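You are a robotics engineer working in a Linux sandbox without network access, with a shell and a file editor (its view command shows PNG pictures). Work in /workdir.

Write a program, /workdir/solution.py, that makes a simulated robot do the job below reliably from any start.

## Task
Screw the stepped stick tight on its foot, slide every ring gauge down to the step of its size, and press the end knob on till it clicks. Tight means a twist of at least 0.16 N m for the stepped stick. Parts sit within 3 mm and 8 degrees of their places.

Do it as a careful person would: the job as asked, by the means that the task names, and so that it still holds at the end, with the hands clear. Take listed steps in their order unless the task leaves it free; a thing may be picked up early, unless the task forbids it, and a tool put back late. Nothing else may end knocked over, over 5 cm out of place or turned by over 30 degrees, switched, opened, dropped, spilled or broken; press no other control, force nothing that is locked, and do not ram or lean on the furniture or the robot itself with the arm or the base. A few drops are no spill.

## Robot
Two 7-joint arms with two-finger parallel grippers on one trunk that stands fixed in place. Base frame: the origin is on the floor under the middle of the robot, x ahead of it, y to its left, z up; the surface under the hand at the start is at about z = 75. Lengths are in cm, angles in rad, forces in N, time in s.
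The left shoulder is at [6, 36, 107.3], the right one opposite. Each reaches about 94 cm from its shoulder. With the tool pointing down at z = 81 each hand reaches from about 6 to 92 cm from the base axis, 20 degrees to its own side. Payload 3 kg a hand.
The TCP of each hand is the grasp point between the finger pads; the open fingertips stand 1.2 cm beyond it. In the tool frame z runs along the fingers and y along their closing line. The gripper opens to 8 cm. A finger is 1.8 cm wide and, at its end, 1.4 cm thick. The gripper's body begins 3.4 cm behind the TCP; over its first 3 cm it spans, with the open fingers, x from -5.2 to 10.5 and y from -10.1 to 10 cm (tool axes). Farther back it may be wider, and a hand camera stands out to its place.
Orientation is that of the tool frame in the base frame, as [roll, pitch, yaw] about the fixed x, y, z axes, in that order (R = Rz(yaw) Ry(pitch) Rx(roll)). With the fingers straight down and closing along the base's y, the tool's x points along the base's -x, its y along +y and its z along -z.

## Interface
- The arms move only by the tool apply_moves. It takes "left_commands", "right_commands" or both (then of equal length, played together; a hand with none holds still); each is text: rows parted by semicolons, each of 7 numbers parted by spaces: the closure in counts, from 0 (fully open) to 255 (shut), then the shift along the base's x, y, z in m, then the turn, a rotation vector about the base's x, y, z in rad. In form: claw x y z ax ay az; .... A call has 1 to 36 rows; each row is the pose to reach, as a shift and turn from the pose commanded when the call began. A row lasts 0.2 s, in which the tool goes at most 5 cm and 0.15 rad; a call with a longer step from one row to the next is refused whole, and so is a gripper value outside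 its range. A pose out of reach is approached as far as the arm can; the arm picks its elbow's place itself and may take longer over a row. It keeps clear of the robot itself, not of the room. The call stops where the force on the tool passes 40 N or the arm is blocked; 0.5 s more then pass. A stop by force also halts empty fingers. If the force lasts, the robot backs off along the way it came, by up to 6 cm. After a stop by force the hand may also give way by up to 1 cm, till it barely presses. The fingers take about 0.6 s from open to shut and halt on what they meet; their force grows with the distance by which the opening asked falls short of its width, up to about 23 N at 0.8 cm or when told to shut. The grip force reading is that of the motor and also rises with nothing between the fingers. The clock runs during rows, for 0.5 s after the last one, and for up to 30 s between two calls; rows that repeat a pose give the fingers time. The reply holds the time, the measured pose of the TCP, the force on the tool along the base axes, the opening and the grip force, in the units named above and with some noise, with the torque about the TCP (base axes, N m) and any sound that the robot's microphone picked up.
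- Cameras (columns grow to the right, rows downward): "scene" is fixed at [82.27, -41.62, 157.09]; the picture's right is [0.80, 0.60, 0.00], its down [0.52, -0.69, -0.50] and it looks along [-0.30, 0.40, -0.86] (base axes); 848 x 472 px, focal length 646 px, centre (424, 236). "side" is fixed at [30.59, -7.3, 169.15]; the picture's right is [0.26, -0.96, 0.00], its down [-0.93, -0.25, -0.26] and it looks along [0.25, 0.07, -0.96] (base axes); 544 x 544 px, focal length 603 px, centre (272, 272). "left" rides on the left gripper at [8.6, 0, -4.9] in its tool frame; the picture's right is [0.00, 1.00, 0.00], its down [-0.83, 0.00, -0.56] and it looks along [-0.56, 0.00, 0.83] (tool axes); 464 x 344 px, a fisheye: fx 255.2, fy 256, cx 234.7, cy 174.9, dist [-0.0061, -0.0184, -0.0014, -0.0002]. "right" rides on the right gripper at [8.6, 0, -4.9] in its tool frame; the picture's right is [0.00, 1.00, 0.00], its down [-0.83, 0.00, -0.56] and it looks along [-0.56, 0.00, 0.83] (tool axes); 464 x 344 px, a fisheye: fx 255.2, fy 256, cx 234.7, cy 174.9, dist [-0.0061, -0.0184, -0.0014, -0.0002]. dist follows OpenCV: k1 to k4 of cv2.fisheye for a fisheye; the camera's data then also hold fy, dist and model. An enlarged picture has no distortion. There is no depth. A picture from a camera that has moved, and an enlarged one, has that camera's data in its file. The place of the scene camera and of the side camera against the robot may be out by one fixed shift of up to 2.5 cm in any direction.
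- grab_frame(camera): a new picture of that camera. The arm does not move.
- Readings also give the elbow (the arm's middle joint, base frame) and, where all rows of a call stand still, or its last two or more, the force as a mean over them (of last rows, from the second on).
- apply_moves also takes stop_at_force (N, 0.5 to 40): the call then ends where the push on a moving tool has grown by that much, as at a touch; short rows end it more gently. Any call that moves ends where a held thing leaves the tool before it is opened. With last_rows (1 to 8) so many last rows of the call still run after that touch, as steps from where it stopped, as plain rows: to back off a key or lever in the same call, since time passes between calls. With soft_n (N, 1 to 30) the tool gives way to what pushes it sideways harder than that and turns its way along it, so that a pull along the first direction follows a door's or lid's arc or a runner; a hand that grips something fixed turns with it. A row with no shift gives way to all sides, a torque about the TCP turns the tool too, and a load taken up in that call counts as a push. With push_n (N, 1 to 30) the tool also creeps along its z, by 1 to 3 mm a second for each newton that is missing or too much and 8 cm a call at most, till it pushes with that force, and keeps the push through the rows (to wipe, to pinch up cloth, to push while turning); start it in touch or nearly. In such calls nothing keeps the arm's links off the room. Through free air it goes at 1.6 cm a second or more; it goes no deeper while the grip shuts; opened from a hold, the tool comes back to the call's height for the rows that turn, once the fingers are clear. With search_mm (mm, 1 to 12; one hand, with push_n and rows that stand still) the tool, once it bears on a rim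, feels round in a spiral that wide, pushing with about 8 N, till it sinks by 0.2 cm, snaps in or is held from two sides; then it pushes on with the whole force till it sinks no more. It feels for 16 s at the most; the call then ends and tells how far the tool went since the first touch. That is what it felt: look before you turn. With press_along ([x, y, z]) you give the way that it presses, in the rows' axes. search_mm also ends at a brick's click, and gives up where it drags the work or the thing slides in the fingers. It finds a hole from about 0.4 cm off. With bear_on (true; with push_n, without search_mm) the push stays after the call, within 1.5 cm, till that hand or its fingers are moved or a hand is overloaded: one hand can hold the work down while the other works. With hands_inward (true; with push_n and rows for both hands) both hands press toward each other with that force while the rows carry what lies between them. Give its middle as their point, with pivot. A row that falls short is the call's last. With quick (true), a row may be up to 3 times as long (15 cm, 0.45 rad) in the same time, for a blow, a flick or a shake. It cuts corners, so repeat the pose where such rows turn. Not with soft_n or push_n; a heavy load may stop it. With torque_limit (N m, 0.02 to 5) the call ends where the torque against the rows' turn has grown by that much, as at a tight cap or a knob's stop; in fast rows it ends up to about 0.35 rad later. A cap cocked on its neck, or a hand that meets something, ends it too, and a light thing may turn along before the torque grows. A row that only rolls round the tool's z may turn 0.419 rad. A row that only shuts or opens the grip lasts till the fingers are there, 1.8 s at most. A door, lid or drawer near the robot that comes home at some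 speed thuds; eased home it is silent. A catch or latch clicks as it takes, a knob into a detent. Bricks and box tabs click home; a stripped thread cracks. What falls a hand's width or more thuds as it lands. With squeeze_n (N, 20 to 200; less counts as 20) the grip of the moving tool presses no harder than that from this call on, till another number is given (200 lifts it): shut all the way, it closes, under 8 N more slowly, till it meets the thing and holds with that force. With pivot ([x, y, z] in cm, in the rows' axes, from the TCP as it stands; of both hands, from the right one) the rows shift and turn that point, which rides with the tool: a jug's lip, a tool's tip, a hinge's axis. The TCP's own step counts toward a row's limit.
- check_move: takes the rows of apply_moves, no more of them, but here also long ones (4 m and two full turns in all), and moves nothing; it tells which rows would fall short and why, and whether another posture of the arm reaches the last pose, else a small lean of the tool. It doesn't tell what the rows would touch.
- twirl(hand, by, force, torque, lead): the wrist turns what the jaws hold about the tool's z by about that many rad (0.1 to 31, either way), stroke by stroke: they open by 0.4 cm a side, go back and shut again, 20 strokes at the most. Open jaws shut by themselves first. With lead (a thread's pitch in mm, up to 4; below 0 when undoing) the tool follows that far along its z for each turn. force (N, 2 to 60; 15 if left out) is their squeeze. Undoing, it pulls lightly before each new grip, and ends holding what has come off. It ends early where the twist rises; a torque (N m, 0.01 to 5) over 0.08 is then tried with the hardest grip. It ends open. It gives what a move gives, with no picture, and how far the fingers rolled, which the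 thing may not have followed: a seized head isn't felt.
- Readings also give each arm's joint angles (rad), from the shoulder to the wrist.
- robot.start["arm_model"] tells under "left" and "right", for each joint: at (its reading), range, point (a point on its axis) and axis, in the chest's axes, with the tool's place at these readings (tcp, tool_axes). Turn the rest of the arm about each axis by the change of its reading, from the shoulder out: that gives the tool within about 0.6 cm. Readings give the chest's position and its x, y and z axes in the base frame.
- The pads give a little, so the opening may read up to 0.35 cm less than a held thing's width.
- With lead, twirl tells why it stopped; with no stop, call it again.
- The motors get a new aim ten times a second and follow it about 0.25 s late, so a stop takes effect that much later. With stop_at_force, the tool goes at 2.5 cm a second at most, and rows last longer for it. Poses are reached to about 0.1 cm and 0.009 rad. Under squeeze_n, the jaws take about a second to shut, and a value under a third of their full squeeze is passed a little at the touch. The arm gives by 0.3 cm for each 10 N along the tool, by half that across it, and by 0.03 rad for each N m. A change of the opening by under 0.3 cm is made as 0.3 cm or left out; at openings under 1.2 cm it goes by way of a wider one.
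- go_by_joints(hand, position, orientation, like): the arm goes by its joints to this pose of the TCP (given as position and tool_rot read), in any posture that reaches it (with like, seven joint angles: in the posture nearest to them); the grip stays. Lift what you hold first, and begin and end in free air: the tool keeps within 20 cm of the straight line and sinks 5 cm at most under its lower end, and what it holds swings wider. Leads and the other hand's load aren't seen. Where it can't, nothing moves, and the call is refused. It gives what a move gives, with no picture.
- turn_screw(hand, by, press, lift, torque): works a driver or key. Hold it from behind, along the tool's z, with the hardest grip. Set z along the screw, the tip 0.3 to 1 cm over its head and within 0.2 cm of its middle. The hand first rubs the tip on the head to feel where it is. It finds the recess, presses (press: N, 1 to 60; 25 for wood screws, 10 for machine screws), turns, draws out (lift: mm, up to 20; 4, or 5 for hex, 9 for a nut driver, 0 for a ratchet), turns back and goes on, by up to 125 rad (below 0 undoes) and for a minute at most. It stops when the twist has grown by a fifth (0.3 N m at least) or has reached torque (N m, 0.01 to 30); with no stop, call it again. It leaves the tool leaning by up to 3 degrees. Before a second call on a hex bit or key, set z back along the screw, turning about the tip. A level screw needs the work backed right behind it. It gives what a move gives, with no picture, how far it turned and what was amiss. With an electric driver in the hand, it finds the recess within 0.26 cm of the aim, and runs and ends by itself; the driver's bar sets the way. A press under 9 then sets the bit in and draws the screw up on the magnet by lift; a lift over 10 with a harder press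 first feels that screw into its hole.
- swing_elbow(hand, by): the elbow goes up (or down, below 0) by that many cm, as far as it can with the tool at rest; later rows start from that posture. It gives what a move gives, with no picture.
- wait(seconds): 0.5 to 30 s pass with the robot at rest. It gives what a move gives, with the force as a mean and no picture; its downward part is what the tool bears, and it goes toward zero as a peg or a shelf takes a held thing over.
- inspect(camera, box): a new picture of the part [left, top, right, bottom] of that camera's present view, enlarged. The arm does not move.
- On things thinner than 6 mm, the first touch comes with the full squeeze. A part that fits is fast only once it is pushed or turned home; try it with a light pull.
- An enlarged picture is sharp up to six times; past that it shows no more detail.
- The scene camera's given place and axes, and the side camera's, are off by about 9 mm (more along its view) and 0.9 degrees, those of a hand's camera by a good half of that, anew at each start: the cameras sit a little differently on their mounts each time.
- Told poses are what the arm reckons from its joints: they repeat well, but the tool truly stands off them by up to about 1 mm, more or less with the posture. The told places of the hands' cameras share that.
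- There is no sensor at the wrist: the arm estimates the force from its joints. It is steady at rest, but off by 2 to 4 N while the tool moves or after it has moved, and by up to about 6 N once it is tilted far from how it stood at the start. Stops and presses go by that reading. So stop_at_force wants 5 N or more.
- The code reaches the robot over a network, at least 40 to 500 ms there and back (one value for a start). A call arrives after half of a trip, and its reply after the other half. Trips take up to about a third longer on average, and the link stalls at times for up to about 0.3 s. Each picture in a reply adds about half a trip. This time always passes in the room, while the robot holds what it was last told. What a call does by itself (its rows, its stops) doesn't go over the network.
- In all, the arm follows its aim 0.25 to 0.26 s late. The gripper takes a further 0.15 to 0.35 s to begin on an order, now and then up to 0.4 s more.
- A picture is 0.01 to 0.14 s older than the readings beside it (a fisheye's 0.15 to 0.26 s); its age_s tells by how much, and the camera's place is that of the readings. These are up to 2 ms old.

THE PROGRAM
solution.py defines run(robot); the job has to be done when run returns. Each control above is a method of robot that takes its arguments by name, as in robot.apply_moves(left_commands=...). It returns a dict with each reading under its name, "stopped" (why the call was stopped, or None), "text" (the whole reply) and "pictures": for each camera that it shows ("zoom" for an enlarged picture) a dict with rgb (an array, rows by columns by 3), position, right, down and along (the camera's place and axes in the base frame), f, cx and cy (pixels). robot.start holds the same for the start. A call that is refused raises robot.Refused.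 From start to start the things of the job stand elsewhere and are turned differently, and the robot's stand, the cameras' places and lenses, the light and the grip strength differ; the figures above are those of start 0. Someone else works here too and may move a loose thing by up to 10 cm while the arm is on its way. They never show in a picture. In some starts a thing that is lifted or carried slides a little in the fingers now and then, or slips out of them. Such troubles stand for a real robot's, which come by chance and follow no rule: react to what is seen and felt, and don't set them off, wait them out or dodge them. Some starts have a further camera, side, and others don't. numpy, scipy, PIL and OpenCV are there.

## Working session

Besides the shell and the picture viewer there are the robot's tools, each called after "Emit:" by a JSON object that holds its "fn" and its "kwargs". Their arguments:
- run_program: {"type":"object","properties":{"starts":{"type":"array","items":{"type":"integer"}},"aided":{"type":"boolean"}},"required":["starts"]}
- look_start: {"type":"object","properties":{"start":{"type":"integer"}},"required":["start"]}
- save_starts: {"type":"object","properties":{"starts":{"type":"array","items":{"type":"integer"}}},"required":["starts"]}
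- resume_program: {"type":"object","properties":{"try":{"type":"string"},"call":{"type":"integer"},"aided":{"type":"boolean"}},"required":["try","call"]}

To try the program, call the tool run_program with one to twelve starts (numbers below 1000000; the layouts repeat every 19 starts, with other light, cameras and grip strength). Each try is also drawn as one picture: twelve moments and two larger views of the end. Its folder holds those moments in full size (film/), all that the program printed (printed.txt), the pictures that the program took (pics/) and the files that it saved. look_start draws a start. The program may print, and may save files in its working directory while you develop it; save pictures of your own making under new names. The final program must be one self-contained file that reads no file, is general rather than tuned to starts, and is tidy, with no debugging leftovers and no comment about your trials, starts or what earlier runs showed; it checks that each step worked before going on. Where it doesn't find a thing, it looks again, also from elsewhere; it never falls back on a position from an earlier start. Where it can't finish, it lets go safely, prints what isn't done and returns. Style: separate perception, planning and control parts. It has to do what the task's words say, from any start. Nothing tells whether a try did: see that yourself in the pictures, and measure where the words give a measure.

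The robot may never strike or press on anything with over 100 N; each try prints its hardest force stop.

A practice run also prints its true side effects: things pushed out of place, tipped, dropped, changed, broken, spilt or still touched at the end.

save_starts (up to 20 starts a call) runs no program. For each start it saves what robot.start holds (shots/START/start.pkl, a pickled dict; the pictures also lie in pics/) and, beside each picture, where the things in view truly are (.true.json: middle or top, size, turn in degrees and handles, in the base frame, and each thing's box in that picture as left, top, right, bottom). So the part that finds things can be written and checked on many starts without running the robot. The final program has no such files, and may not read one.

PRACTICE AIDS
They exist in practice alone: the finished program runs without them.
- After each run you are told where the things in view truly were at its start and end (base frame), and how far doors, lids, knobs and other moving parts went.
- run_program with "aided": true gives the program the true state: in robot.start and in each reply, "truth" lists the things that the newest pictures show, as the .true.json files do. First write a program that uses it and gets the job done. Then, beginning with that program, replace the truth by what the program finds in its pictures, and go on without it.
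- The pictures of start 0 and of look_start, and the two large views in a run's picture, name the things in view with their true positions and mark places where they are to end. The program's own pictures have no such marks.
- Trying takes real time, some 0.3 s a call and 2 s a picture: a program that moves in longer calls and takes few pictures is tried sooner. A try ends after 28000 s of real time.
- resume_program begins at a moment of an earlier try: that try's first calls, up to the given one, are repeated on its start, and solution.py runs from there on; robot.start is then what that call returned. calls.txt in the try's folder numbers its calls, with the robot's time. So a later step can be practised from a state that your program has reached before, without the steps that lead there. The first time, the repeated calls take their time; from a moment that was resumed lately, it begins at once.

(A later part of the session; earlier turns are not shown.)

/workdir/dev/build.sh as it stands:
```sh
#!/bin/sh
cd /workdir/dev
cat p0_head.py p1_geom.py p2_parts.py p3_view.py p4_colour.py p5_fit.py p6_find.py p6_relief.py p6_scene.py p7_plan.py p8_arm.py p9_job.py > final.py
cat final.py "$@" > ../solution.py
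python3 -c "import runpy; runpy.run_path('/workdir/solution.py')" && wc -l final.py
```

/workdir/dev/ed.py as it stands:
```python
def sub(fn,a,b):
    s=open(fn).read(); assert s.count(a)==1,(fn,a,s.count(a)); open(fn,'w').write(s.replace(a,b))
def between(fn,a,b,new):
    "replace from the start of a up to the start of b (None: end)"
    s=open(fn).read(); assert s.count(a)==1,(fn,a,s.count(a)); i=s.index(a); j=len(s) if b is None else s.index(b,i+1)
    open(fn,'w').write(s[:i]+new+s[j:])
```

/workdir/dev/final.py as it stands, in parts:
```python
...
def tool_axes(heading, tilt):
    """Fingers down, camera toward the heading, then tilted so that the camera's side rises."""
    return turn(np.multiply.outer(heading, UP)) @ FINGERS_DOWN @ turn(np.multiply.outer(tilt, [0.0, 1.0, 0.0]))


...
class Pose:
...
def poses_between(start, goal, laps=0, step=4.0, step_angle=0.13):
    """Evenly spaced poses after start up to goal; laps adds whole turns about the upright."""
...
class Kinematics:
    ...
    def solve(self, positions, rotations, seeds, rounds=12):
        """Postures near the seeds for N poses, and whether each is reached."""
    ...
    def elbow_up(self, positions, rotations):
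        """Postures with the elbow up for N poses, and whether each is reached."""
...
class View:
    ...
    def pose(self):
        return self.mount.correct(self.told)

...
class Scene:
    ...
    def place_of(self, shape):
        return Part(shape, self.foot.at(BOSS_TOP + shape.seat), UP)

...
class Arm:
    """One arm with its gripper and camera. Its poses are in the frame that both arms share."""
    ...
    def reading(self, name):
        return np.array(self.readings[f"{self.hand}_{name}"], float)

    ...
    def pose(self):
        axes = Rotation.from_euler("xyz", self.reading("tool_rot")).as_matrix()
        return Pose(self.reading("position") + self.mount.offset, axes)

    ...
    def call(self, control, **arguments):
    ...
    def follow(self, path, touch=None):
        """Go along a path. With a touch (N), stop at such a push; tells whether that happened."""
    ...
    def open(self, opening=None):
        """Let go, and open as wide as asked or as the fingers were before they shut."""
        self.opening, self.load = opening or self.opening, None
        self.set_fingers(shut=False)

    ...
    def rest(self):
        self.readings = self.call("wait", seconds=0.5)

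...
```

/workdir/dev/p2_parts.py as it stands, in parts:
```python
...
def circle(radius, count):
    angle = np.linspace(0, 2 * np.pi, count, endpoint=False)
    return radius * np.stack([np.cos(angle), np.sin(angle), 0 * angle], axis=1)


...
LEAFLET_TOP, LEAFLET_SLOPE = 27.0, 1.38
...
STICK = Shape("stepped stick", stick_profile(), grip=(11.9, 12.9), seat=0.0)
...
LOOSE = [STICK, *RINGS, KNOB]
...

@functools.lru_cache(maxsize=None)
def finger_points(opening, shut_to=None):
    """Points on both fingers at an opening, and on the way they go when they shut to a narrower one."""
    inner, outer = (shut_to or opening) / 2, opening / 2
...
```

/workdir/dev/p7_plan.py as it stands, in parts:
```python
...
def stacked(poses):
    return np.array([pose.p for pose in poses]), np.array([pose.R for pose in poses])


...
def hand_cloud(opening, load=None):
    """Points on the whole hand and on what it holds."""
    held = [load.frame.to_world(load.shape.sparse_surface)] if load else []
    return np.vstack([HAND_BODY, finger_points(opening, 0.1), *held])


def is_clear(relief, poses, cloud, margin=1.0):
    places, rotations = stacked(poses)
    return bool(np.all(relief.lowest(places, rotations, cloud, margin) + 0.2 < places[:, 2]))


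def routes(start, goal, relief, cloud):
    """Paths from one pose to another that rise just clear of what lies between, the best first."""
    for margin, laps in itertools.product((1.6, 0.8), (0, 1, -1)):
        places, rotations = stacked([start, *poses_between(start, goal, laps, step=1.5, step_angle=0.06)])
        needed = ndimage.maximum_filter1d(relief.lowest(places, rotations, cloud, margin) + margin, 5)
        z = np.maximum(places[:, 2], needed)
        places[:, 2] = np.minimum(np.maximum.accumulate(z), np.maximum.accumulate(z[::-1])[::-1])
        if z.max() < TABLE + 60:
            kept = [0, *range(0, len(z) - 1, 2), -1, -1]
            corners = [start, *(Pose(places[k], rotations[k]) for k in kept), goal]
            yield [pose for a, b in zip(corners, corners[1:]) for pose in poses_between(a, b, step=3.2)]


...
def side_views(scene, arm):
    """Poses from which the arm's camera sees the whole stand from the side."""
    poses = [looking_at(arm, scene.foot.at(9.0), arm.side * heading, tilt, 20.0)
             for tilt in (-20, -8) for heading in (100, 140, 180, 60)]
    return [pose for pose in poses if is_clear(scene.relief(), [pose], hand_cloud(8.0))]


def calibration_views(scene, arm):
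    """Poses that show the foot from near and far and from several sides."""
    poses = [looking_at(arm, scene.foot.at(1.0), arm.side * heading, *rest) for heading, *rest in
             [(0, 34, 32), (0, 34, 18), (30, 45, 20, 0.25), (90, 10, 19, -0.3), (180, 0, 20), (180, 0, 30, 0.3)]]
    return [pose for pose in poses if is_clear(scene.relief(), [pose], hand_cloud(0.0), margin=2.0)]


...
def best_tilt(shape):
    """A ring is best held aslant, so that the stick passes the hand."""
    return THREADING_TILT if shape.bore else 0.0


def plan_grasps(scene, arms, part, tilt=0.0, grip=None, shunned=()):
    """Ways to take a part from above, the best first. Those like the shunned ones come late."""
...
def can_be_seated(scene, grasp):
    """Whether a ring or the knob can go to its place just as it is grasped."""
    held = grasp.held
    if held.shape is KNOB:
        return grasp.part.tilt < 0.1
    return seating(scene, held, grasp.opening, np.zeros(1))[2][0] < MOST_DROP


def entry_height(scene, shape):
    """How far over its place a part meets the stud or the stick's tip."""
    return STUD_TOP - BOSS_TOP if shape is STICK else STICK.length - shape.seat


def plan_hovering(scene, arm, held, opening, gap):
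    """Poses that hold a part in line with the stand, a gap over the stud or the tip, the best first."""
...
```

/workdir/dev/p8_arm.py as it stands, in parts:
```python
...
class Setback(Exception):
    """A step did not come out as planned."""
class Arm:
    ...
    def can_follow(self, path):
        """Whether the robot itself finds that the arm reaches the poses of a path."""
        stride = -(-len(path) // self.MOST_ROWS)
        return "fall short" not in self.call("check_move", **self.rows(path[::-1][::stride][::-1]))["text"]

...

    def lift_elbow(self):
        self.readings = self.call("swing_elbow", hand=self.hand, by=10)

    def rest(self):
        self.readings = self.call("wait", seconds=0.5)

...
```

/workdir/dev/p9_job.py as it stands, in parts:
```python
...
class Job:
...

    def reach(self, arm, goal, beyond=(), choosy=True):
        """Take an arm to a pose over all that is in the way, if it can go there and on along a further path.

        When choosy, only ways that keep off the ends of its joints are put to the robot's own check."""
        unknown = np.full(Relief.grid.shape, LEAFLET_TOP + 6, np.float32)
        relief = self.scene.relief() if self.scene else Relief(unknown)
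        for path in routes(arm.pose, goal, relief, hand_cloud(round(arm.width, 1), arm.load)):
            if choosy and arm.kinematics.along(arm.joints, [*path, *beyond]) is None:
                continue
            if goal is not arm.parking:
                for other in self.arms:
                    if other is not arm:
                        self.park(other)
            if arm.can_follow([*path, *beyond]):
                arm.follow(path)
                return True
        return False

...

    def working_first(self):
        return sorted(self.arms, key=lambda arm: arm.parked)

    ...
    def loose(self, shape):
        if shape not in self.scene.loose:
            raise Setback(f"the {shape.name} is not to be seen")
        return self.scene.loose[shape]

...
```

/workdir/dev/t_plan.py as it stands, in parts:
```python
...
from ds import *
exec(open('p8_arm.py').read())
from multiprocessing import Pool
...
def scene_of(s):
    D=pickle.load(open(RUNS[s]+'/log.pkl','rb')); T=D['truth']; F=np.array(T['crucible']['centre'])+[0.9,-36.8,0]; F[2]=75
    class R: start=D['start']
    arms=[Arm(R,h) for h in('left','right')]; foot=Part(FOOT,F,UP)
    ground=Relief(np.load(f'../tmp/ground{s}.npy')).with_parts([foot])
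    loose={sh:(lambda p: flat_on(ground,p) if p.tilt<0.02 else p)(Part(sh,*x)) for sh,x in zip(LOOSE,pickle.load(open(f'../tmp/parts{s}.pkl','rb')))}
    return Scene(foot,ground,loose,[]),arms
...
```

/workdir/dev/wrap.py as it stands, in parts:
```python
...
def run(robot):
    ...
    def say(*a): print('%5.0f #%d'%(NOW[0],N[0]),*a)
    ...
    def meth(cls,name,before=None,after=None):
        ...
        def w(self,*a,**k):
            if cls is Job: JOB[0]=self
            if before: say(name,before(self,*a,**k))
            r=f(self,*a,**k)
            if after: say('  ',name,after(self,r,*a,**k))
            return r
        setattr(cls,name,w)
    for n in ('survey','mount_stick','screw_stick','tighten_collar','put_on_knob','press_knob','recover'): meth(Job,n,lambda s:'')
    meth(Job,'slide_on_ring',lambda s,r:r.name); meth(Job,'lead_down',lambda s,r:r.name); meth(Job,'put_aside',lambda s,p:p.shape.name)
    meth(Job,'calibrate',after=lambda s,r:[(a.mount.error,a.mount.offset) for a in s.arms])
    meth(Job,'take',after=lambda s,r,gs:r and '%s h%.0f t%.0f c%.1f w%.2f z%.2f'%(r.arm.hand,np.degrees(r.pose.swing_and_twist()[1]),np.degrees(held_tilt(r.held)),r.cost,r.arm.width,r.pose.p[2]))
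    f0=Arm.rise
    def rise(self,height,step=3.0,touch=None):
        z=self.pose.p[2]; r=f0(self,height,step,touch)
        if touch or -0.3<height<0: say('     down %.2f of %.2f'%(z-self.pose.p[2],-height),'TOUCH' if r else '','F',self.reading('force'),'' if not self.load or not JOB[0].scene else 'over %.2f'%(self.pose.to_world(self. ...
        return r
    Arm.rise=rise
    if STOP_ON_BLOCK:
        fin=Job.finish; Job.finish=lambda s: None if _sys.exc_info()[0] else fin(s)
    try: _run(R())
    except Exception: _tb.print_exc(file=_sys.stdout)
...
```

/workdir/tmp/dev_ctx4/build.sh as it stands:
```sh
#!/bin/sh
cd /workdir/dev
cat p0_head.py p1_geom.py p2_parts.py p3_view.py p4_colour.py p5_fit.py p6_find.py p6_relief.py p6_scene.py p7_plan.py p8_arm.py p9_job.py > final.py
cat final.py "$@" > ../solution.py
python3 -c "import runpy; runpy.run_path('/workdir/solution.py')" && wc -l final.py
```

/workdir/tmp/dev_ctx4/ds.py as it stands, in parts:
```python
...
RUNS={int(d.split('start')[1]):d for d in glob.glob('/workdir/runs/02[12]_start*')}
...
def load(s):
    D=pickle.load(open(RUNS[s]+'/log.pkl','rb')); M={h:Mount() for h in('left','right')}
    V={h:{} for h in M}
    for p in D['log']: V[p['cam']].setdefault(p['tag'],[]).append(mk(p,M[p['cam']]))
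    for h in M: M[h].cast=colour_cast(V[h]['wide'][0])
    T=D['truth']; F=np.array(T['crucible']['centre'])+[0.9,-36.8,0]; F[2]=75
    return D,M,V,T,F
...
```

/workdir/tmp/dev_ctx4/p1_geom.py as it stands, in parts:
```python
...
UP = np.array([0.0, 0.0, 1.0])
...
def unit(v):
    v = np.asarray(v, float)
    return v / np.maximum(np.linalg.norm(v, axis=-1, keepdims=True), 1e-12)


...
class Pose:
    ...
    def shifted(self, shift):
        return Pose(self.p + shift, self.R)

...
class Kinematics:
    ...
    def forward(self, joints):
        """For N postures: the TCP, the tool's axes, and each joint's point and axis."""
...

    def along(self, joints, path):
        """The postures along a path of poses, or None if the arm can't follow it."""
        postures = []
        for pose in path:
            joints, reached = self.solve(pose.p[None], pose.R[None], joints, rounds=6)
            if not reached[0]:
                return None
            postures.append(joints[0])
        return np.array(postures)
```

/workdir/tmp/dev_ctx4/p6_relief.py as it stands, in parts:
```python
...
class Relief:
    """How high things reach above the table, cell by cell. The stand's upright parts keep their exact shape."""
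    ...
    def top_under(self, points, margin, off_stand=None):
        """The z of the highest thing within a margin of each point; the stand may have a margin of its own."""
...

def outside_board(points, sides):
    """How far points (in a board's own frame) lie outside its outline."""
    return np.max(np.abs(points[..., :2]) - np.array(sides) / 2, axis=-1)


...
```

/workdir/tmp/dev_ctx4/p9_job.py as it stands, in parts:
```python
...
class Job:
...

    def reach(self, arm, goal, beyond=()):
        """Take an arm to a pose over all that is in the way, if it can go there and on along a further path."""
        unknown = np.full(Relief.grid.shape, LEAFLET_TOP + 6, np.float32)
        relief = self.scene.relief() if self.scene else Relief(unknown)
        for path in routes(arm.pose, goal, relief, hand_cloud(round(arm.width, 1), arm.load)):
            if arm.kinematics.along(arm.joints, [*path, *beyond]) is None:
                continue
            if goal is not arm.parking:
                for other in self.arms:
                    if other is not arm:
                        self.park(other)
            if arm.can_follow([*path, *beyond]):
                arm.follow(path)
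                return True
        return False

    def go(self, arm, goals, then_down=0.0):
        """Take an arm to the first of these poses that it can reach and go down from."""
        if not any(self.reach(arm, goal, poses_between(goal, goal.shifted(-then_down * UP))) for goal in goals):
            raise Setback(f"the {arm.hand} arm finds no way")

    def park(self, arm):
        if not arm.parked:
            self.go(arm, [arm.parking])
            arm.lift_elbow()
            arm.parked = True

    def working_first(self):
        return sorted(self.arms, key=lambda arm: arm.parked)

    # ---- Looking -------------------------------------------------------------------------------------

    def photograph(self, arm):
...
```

```bash
cd /workdir/dev; cat > x_elb.py <<'E'

import pickle
def run(robot):
    np.set_printoptions(precision=2,suppress=True,linewidth=250)
    S=pickle.load(open('/workdir/runs/025_start20/log.pkl','rb'))['start']
    class R:
        Refused=robot.Refused; start=S
        def __getattr__(s,n): return getattr(robot,n)
    a=Arm(R(),'right'); a.rest()
    def show(t): print(t,'%.1f'%a.readings['t'],a.pose.p,a.joints,a.reading('elbow'),a.readings['stopped'],[l for l in a.readings['text'].split('\n') if not l.startswith(('t:','left_','right_','chest'))])
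    def swing(by): a.readings=a.call('swing_elbow',hand='right',by=by); show('swing %s'%by)
    def joints(pose,like):
        a.readings=a.call('go_by_joints',hand='right',position=list(map(float,pose.p)),orientation=list(map(float,Rotation.from_matrix(pose.R).as_euler('xyz'))),like=list(map(float,like))); show('joints %s'%like)
    show('start'); here=a.pose
    swing(10); swing(1)
    path=poses_between(a.pose,a.parking,step=3.2); a.follow(path[:9]); show('part')
    swing(10); swing(1); swing(0.3)
    a.follow(path[9:12]); show('part'); swing(10); swing(1)
    p=a.pose; joints(p,a.kinematics.elbow_up(p.p[None],p.R[None])[0][0])
    p=a.parking; joints(p,a.kinematics.elbow_up(p.p[None],p.R[None])[0][0])
    joints(p,a.kinematics.solve(p.p[None],p.R[None],a.joints+[-0.4,0,0.3,0,0.2,0,0])[0][0])
    p=Pose(np.array([58.,-19,115]),tool_axes(0.0,np.radians(24))); joints(p,a.kinematics.elbow_up(p.p[None],p.R[None])[0][0])
E
./build.sh x_elb.py
```

```text
2066 final.py
```

Emit:
{"fn": "resume_program", "kwargs": {"try": "025_start20", "call": 78, "aided": true}}

```text
start 20: the program ran to its end; ended at 131 s after 14 calls; force stops 0; side effects: none; picture: runs/026_start20/film.png
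truly, at the start (base frame, cm): blue ring gauge middle [69.0, 5.2, 76.4], turned -167.0 degrees; orange ring gauge middle [49.8, 16.7, 75.4], turned -151.0 degrees; green ring gauge middle [76.4, 19.1, 75.4], turned -10.0 degrees; purple ring gauge middle [76.3, -9.0, 75.4], turned -153.0 degrees; yellow ring gauge middle [79.6, -19.8, 75.4], turned -141.0 degrees; red ring gauge middle [77.4, 13.6, 75.4], turned 155.0 degrees; teal ring gauge middle [65.2, -25.5, 75.4], turned -172.0 degrees; stepped stick middle [62.1, 12.2, 76.2], turned -85.0 degrees; end knob middle [50.2, 29.9, 75.9], turned 27.0 degrees; stick board middle [63.5, 23.5, 76.0], turned -90.0 degrees; crucible carriage middle [55.0, 43.0, 75.9], turned -93.0 degrees; gauge board middle [63.5, -10.5, 75.8], turned -90.0 degrees; crucible middle [64.6, 43.3, 76.8], turned -80.0 degrees; flask cradle middle [55.0, 51.5, 76.3], turned -86.0 degrees; plaster flask middle [64.5, 52.0, 78.3], turned -90.0 degrees; flask chock middle [64.5, 52.0, 76.2], turned -90.0 degrees
truly, at the end (base frame, cm): blue ring gauge middle [69.0, 5.2, 76.4], turned -167.0 degrees; orange ring gauge middle [49.8, 16.7, 75.4], turned -151.0 degrees; green ring gauge middle [76.4, 19.1, 75.4], turned -10.0 degrees; purple ring gauge middle [76.3, -9.0, 75.4], turned -153.0 degrees; yellow ring gauge middle [79.6, -19.8, 75.4], turned -141.0 degrees; red ring gauge middle [77.4, 13.6, 75.4], turned 155.0 degrees; teal ring gauge middle [65.2, -25.5, 75.4], turned -172.0 degrees; stepped stick middle [62.1, 12.2, 76.2], turned -85.0 degrees; end knob middle [50.2, 29.9, 75.9], turned 27.0 degrees; gauge board middle [63.5, -10.5, 75.8], turned -90.0 degrees; crucible carriage middle [55.0, 43.0, 75.9], turned -93.0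 degrees
start 108.2 [57.86 -2.7  94.88] [ 1.06  0.39 -0.53  1.93  0.25  0.89  0.41] [ 18.69 -21.8  133.8 ] None []
swing 10 109.8 [57.87 -2.71 94.88] [ 0.71  0.35 -0.14  1.94  0.06  0.87  0.53] [ 20.69 -24.99 134.28] None ['right hand out of reach, approached as far as the arm can: row 1']
swing 1 111.0 [57.86 -2.69 94.88] [ 0.71  0.35 -0.15  1.94  0.06  0.87  0.53] [ 20.69 -24.99 134.28] None []
part 113.8 [ 47.66 -24.09 109.7 ] [ 0.55 -0.38 -0.25  2.39 -0.1   1.12  0.36] [  3.39 -40.01 139.59] None ["right joints allow a turn about the tool's z of: [1.745, -4.712]"]
swing 10 115.0 [ 47.68 -24.05 109.68] [ 0.55 -0.38 -0.25  2.39 -0.1   1.12  0.36] [  3.39 -39.89 139.63] None ['right hand out of reach, approached as far as the arm can: row 1']
swing 1 116.2 [ 47.68 -24.05 109.69] [ 0.55 -0.38 -0.25  2.39 -0.1   1.12  0.36] [  3.39 -39.89 139.63] None []
swing 0.3 117.3 [ 47.68 -24.05 109.69] [ 0.55 -0.38 -0.25  2.39 -0.1   1.12  0.36] [  3.39 -39.89 139.63] None []
part 119.0 [ 44.29 -31.27 114.79] [ 0.47 -0.57 -0.29  2.41 -0.16  1.29  0.27] [ -2.4  -42.82 138.12] None ["right joints allow a turn about the tool's z of: [2.967, -4.712]"]
swing 10 120.2 [ 44.31 -31.24 114.78] [ 0.47 -0.57 -0.29  2.41 -0.16  1.29  0.27] [ -2.29 -42.79 138.11] None ['right hand out of reach, approached as far as the arm can: row 1']
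swing 1 121.4 [ 44.31 -31.24 114.78] [ 0.47 -0.57 -0.29  2.41 -0.16  1.29  0.27] [ -2.29 -42.79 138.11] None []
joints [ 0.12 -0.55  0.    2.41 -0.    1.28  0.12] 123.0 [ 44.28 -31.23 114.83] [ 0.12 -0.55  0.    2.41  0.    1.28  0.12] [ -3.32 -37.12 138.59] None []
joints [ 0.   -0.63  0.    2.39  0.    1.38 -0.  ] 124.3 [ 41.98 -35.99 118.04] [ 0.   -0.64 -0.    2.39  0.    1.38 -0.  ] [ -6.21 -36.02 137.6 ] None []
joints [-0.35 -0.66  0.27  2.39  0.17  1.4  -0.17] 126.0 [ 41.97 -35.98 117.98] [-0.37 -0.67  0.28  2.39  0.18  1.4  -0.18] [ -5.58 -29.01 136.99] None []
joints [ 0.39 -0.24 -0.04  2.26 -0.22  0.74 -2.66] 130.4 [ 58.01 -18.91 115.03] [ 0.39 -0.24 -0.04  2.26 -0.23  0.73 -2.66] [  6.5  -36.09 139.99] None []
```

```bash
cd /workdir/dev; grep '^==' ../all.txt | awk '{print $2,$4,$7}' | tr '\n' ' '; python3 - <<'E'
from ed import *
between('p1_geom.py','    def along(',None,'''    def swivelled(self, joints):
        """Postures with the tool where it is in this one, and the elbow ever farther to either side."""
        seeds = joints + np.outer([-0.3, 0.3, -0.6, 0.6, -0.9, 0.9], [1, 0, -1, 0, 0, 0, 0])
        tcp, R, _, _ = self.forward(np.tile(joints, (len(seeds), 1)))
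        postures, reached = self.solve(tcp, R, seeds)
        return postures[reached]

    def along(self, joints, path):
        """The postures along a path of poses, or None if the arm can't follow it."""
        postures = []
        for pose in path:
            joints, reached = self.solve(pose.p[None], pose.R[None], joints, rounds=6)
            if not reached[0]:
                return None
            postures.append(joints[0])
        return np.array(postures)

''')
sub('p2_parts.py','''

@functools.lru_cache(maxsize=None)''','''
# Balls around the forearm: how far along it from the elbow, and their radius.
FOREARM = [(0.0, 11.5), (0.35, 7.0), (0.7, 7.0), (1.0, 6.5)]


@functools.lru_cache(maxsize=None)''')
sub('p6_relief.py','''def outside_board(''','''def unseen_relief(half_width):
    """What may be there before the first look: things higher than a leaflet, between two walls."""
    beside = np.abs(Relief.grid.points()[..., 1]) > half_width
    return Relief(np.where(beside, Relief.WALL, LEAFLET_TOP + 6).astype(np.float32))


def outside_board(''')
sub('p7_plan.py','''def routes(start, goal, relief, cloud):''','''def forearm_is_clear(kinematics, relief, postures):
    """For each posture whether the elbow and the forearm keep off the walls and all that is on the table."""
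    joints = kinematics.forward(postures)[2]
    elbow, wrist = joints[:, 3, None], joints[:, 4, None]
    lower_half = unit(np.vstack([circle(1.0, 8), circle(1.0, 8) - UP, -UP]))
    points = np.hstack([elbow + share * (wrist - elbow) + radius * lower_half for share, radius in FOREARM])
    return np.all(relief.top_under(points, 1.6) < points[..., 2], axis=1)


def plan_legs(arm, relief, cloud, path, beyond):
    """A path in legs that keep the forearm clear, also on a further path; or None.

    Each leg comes with the posture that the arm is to take before it, if it is to change."""
    kinematics, whole = arm.kinematics, [*path, *beyond]
    postures = kinematics.along(arm.joints, whole)
    if postures is None:
        return None
    clear = forearm_is_clear(kinematics, relief, postures)
    if clear.all():
        return [(None, path)]
    latest = min(np.argmin(clear), len(path))
    for cut in (latest, latest // 2, 0):
        before = postures[cut - 1] if cut else arm.joints
        for posture in kinematics.swivelled(before):
            sway = [Pose(p, R) for p, R in zip(*kinematics.forward(np.linspace(before, posture, 7))[:2])]
            after = kinematics.along(posture, whole[cut:]) if is_clear(relief, sway, cloud) else None
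            if after is not None and forearm_is_clear(kinematics, relief, after).all():
                return [(None, path[:cut]), (posture, path[cut:])]
    return None


def routes(start, goal, relief, cloud):''')
between('p8_arm.py','    def lift_elbow(','    def rest(','''    def take_posture(self, joints):
        """Change to another posture with the tool at the same pose."""
        self.readings = self.call("go_by_joints", hand=self.hand, position=self.reading("position").tolist(),
                                  orientation=self.reading("tool_rot").tolist(), like=joints.tolist())

''')
between('p9_job.py','    def reach(','    def working_first(','''    def reach(self, arm, goal, beyond=()):
        """Take an arm to a pose over all that is in the way, if it can go there and on along a further path."""
        relief = self.scene.relief() if self.scene else unseen_relief(max(53.5, abs(arm.pose.p[1]) + 13))
        cloud = hand_cloud(round(arm.width, 1), arm.load)
        for path in routes(arm.pose, goal, relief, cloud):
            legs = plan_legs(arm, relief, cloud, path, beyond)
            if not legs:
                continue
            if goal is not arm.parking:
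                for other in self.arms:
                    if other is not arm:
                        self.park(other)
            if arm.can_follow([*path, *beyond]):
                for posture, leg in legs:
                    if posture is not None:
                        arm.take_posture(posture)
                    arm.follow(leg)
                return True
        return False

    def go(self, arm, goals, then_down=0.0):
        """Take an arm to the first of these poses that it can reach and go down from."""
        if not any(self.reach(arm, goal, poses_between(goal, goal.shifted(-then_down * UP))) for goal in goals):
            raise Setback(f"the {arm.hand} arm finds no way")

    def park(self, arm):
        if not arm.parked:
            self.go(arm, [arm.parking])
            arm.take_posture(arm.kinematics.elbow_up(*stacked([arm.parking]))[0][0])
            arm.parked = True

''')
sub('wrap.py',"    f0=Arm.rise\n","    meth(Arm,'take_posture',lambda s,j:'' if 0 else '%s %s -> %s at %s'%(s.hand,s.joints[:3],j[:3],s.pose.p.round(0)))\n    f0=Arm.rise\n")
sub('wrap.py',"if before: say(name,before(self,*a,**k))","if before and not (name=='take_posture' and self.pose.p[2]>117): say(name,before(self,*a,**k))")
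E
./build.sh wrap.py
cat > t_legs.py <<'E'
from t_plan import *
np.set_printoptions(precision=2,suppress=True,linewidth=200)
def go(sc,arm,goal,beyond=(),tag='',load=None):
    rel=sc.relief(); cloud=hand_cloud(4.0,load); t=time.time()
    for n,path in enumerate(routes(arm.pose,goal,rel,cloud)):
        legs=plan_legs(arm,rel,cloud,path,beyond)
        if legs:
            j=arm.joints; out=''
            for post,leg in legs:
                if post is not None:
                    dev=np.linalg.norm(arm.kinematics.forward((j+post)/2)[0]-arm.kinematics.forward(j)[0])
                    out=' [%s: cut %d/%d dj %.1f dev %.1f]'%(tag,len(legs[0][1]),len(path),post[0]-j[0],dev); j=post
                if leg: j=arm.kinematics.along(j,leg)[-1]
            setj(arm,j); return True,out+(' (%s route %d)'%(tag,n) if n>2 else '')
    return False,' NO-'+tag
def setj(arm,j):
    p,R,_,_=arm.kinematics.forward(j); arm.readings=dict(arm.readings)
    arm.readings.update({arm.hand+'_position':p[0],arm.hand+'_tool_rot':Rotation.from_matrix(R[0]).as_euler('xyz'),arm.hand+'_joint angles':j})
def first(sc,arm,goals,down,tag,load=None):
    for k,g in enumerate(goals):
        ok,o=go(sc,arm,g,poses_between(g,g.shifted(-down*UP)),tag,load)
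        if ok: return o+(' (%s goal %d)'%(tag,k) if k else '')
    return ' NO-'+tag
def park(sc,arm):
    o=go(sc,arm,arm.parking,(),'park')[1]; setj(arm,arm.kinematics.elbow_up(*stacked([arm.parking]))[0][0]); return o
def one(s):
    sc,arms=scene_of(s); line='%d'%s; t=time.time()
    for arm in arms:
        line+=park(sc,arm)
        for x,y,z in [(58, 19, 115), (52, 8, 113), (64, 27, 116)]:
            line+=go(sc,arm,Pose(np.array([x,arm.side*y,z],float),tool_axes(0.0,np.radians(24))),(),'st%d'%y)[1]; line+=park(sc,arm)
        for k,p in enumerate(calibration_views(sc,arm)): line+=go(sc,arm,p,(),'cal%d'%k)[1]
        line+=park(sc,arm)
    del sc.loose[STICK]; sc.stand=[sc.place_of(STICK)]; last=None
    for sh in LOOSE[1:]:
        G=[g for g in plan_grasps(sc,arms,sc.loose[sh],best_tilt(sh))[:16] if can_be_seated(sc,g)]; n=sh.name[:3]
        for k,g in enumerate(G):
            above=g.pose.shifted(4*UP); ok,o=go(sc,g.arm,above,poses_between(above,g.pose),n+'-take')
            if ok: break
        else: line+=' NOGRASP-'+n; del sc.loose[sh]; continue
        line+=o+(' (%s grasp %d)'%(n,k) if k else ''); arm=g.arm; del sc.loose[sh]
        if last and last is not arm: line+=park(sc,last)
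        last=arm
        line+=first(sc,arm,plan_hovering(sc,arm,g.held,g.opening,1.8),entry_height(sc,sh)+1.8,n+'-hover',g.held)
        sc.stand.append(sc.place_of(sh)); line+=first(sc,arm,side_views(sc,arm),0,n+'-side')
    return line+park(sc,last)+' %.0fs'%(time.time()-t)
if __name__=='__main__':
    for line in Pool(2).imap(one,[int(a) for a in sys.argv[1:]] or sorted(RUNS)): print(line)
E
time python3 t_legs.py
```

```text
0 12.83, -40.39, 1 26.38, -21.61, 2 12.04, -31.05, 3 19.5, -22.72, 4 20.56, -25.25, 5 18.42, -28.29, 6 30.18, -15.31, 7 32.75, -14.01, 8 20.63, -23.14, 9 18.94, -18.59, 10 24.46, -18.09, 11 26.73, -25.58, 12 32.69, -25.49, 13 27.72, -31.67, 14 22.01, -30.93, 15 14.32, -33.67, 16 34.03, -12.34, 17 10.64, -28.86, 18 3.75, -32.14, 2116 final.py
1 [park: cut 12/19 dj -0.3 dev 0.1] [park: cut 11/21 dj -0.6 dev 0.5] 9s
2 (yel-hover goal 2) 10s
3 [park: cut 12/19 dj -0.3 dev 0.1] NOGRASP-blu [park: cut 11/21 dj -0.6 dev 0.5] 9s
4 [tea-take: cut 25/25 dj 0.2 dev 0.5] 8s
5 NO-cal3 [yel-take: cut 25/25 dj -0.1 dev 0.2] 8s
6 [park: cut 13/20 dj -0.3 dev 0.1] 8s
7 [park: cut 12/19 dj -0.3 dev 0.1] [park: cut 11/21 dj -0.6 dev 0.4] 8s
8 NOGRASP-ora (red-hover goal 1) 9s
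9 [park: cut 12/19 dj -0.3 dev 0.1] 8s
10 [park: cut 13/20 dj -0.3 dev 0.2] [park: cut 11/22 dj -0.9 dev 0.9] 9s
11 [park: cut 12/19 dj -0.3 dev 0.1] NOGRASP-ora NOGRASP-end [park: cut 10/21 dj -0.9 dev 1.1] 8s
13 [park: cut 12/19 dj -0.3 dev 0.1] NOGRASP-blu [park: cut 11/21 dj -0.6 dev 0.5] 9s
14 NO-cal3 9s
15 NO-cal3 (gre-hover goal 2) 9s
18 NO-cal3 9s
19 8s
real	1m11.695s
user	2m16.018s
sys	0m2.684s
```

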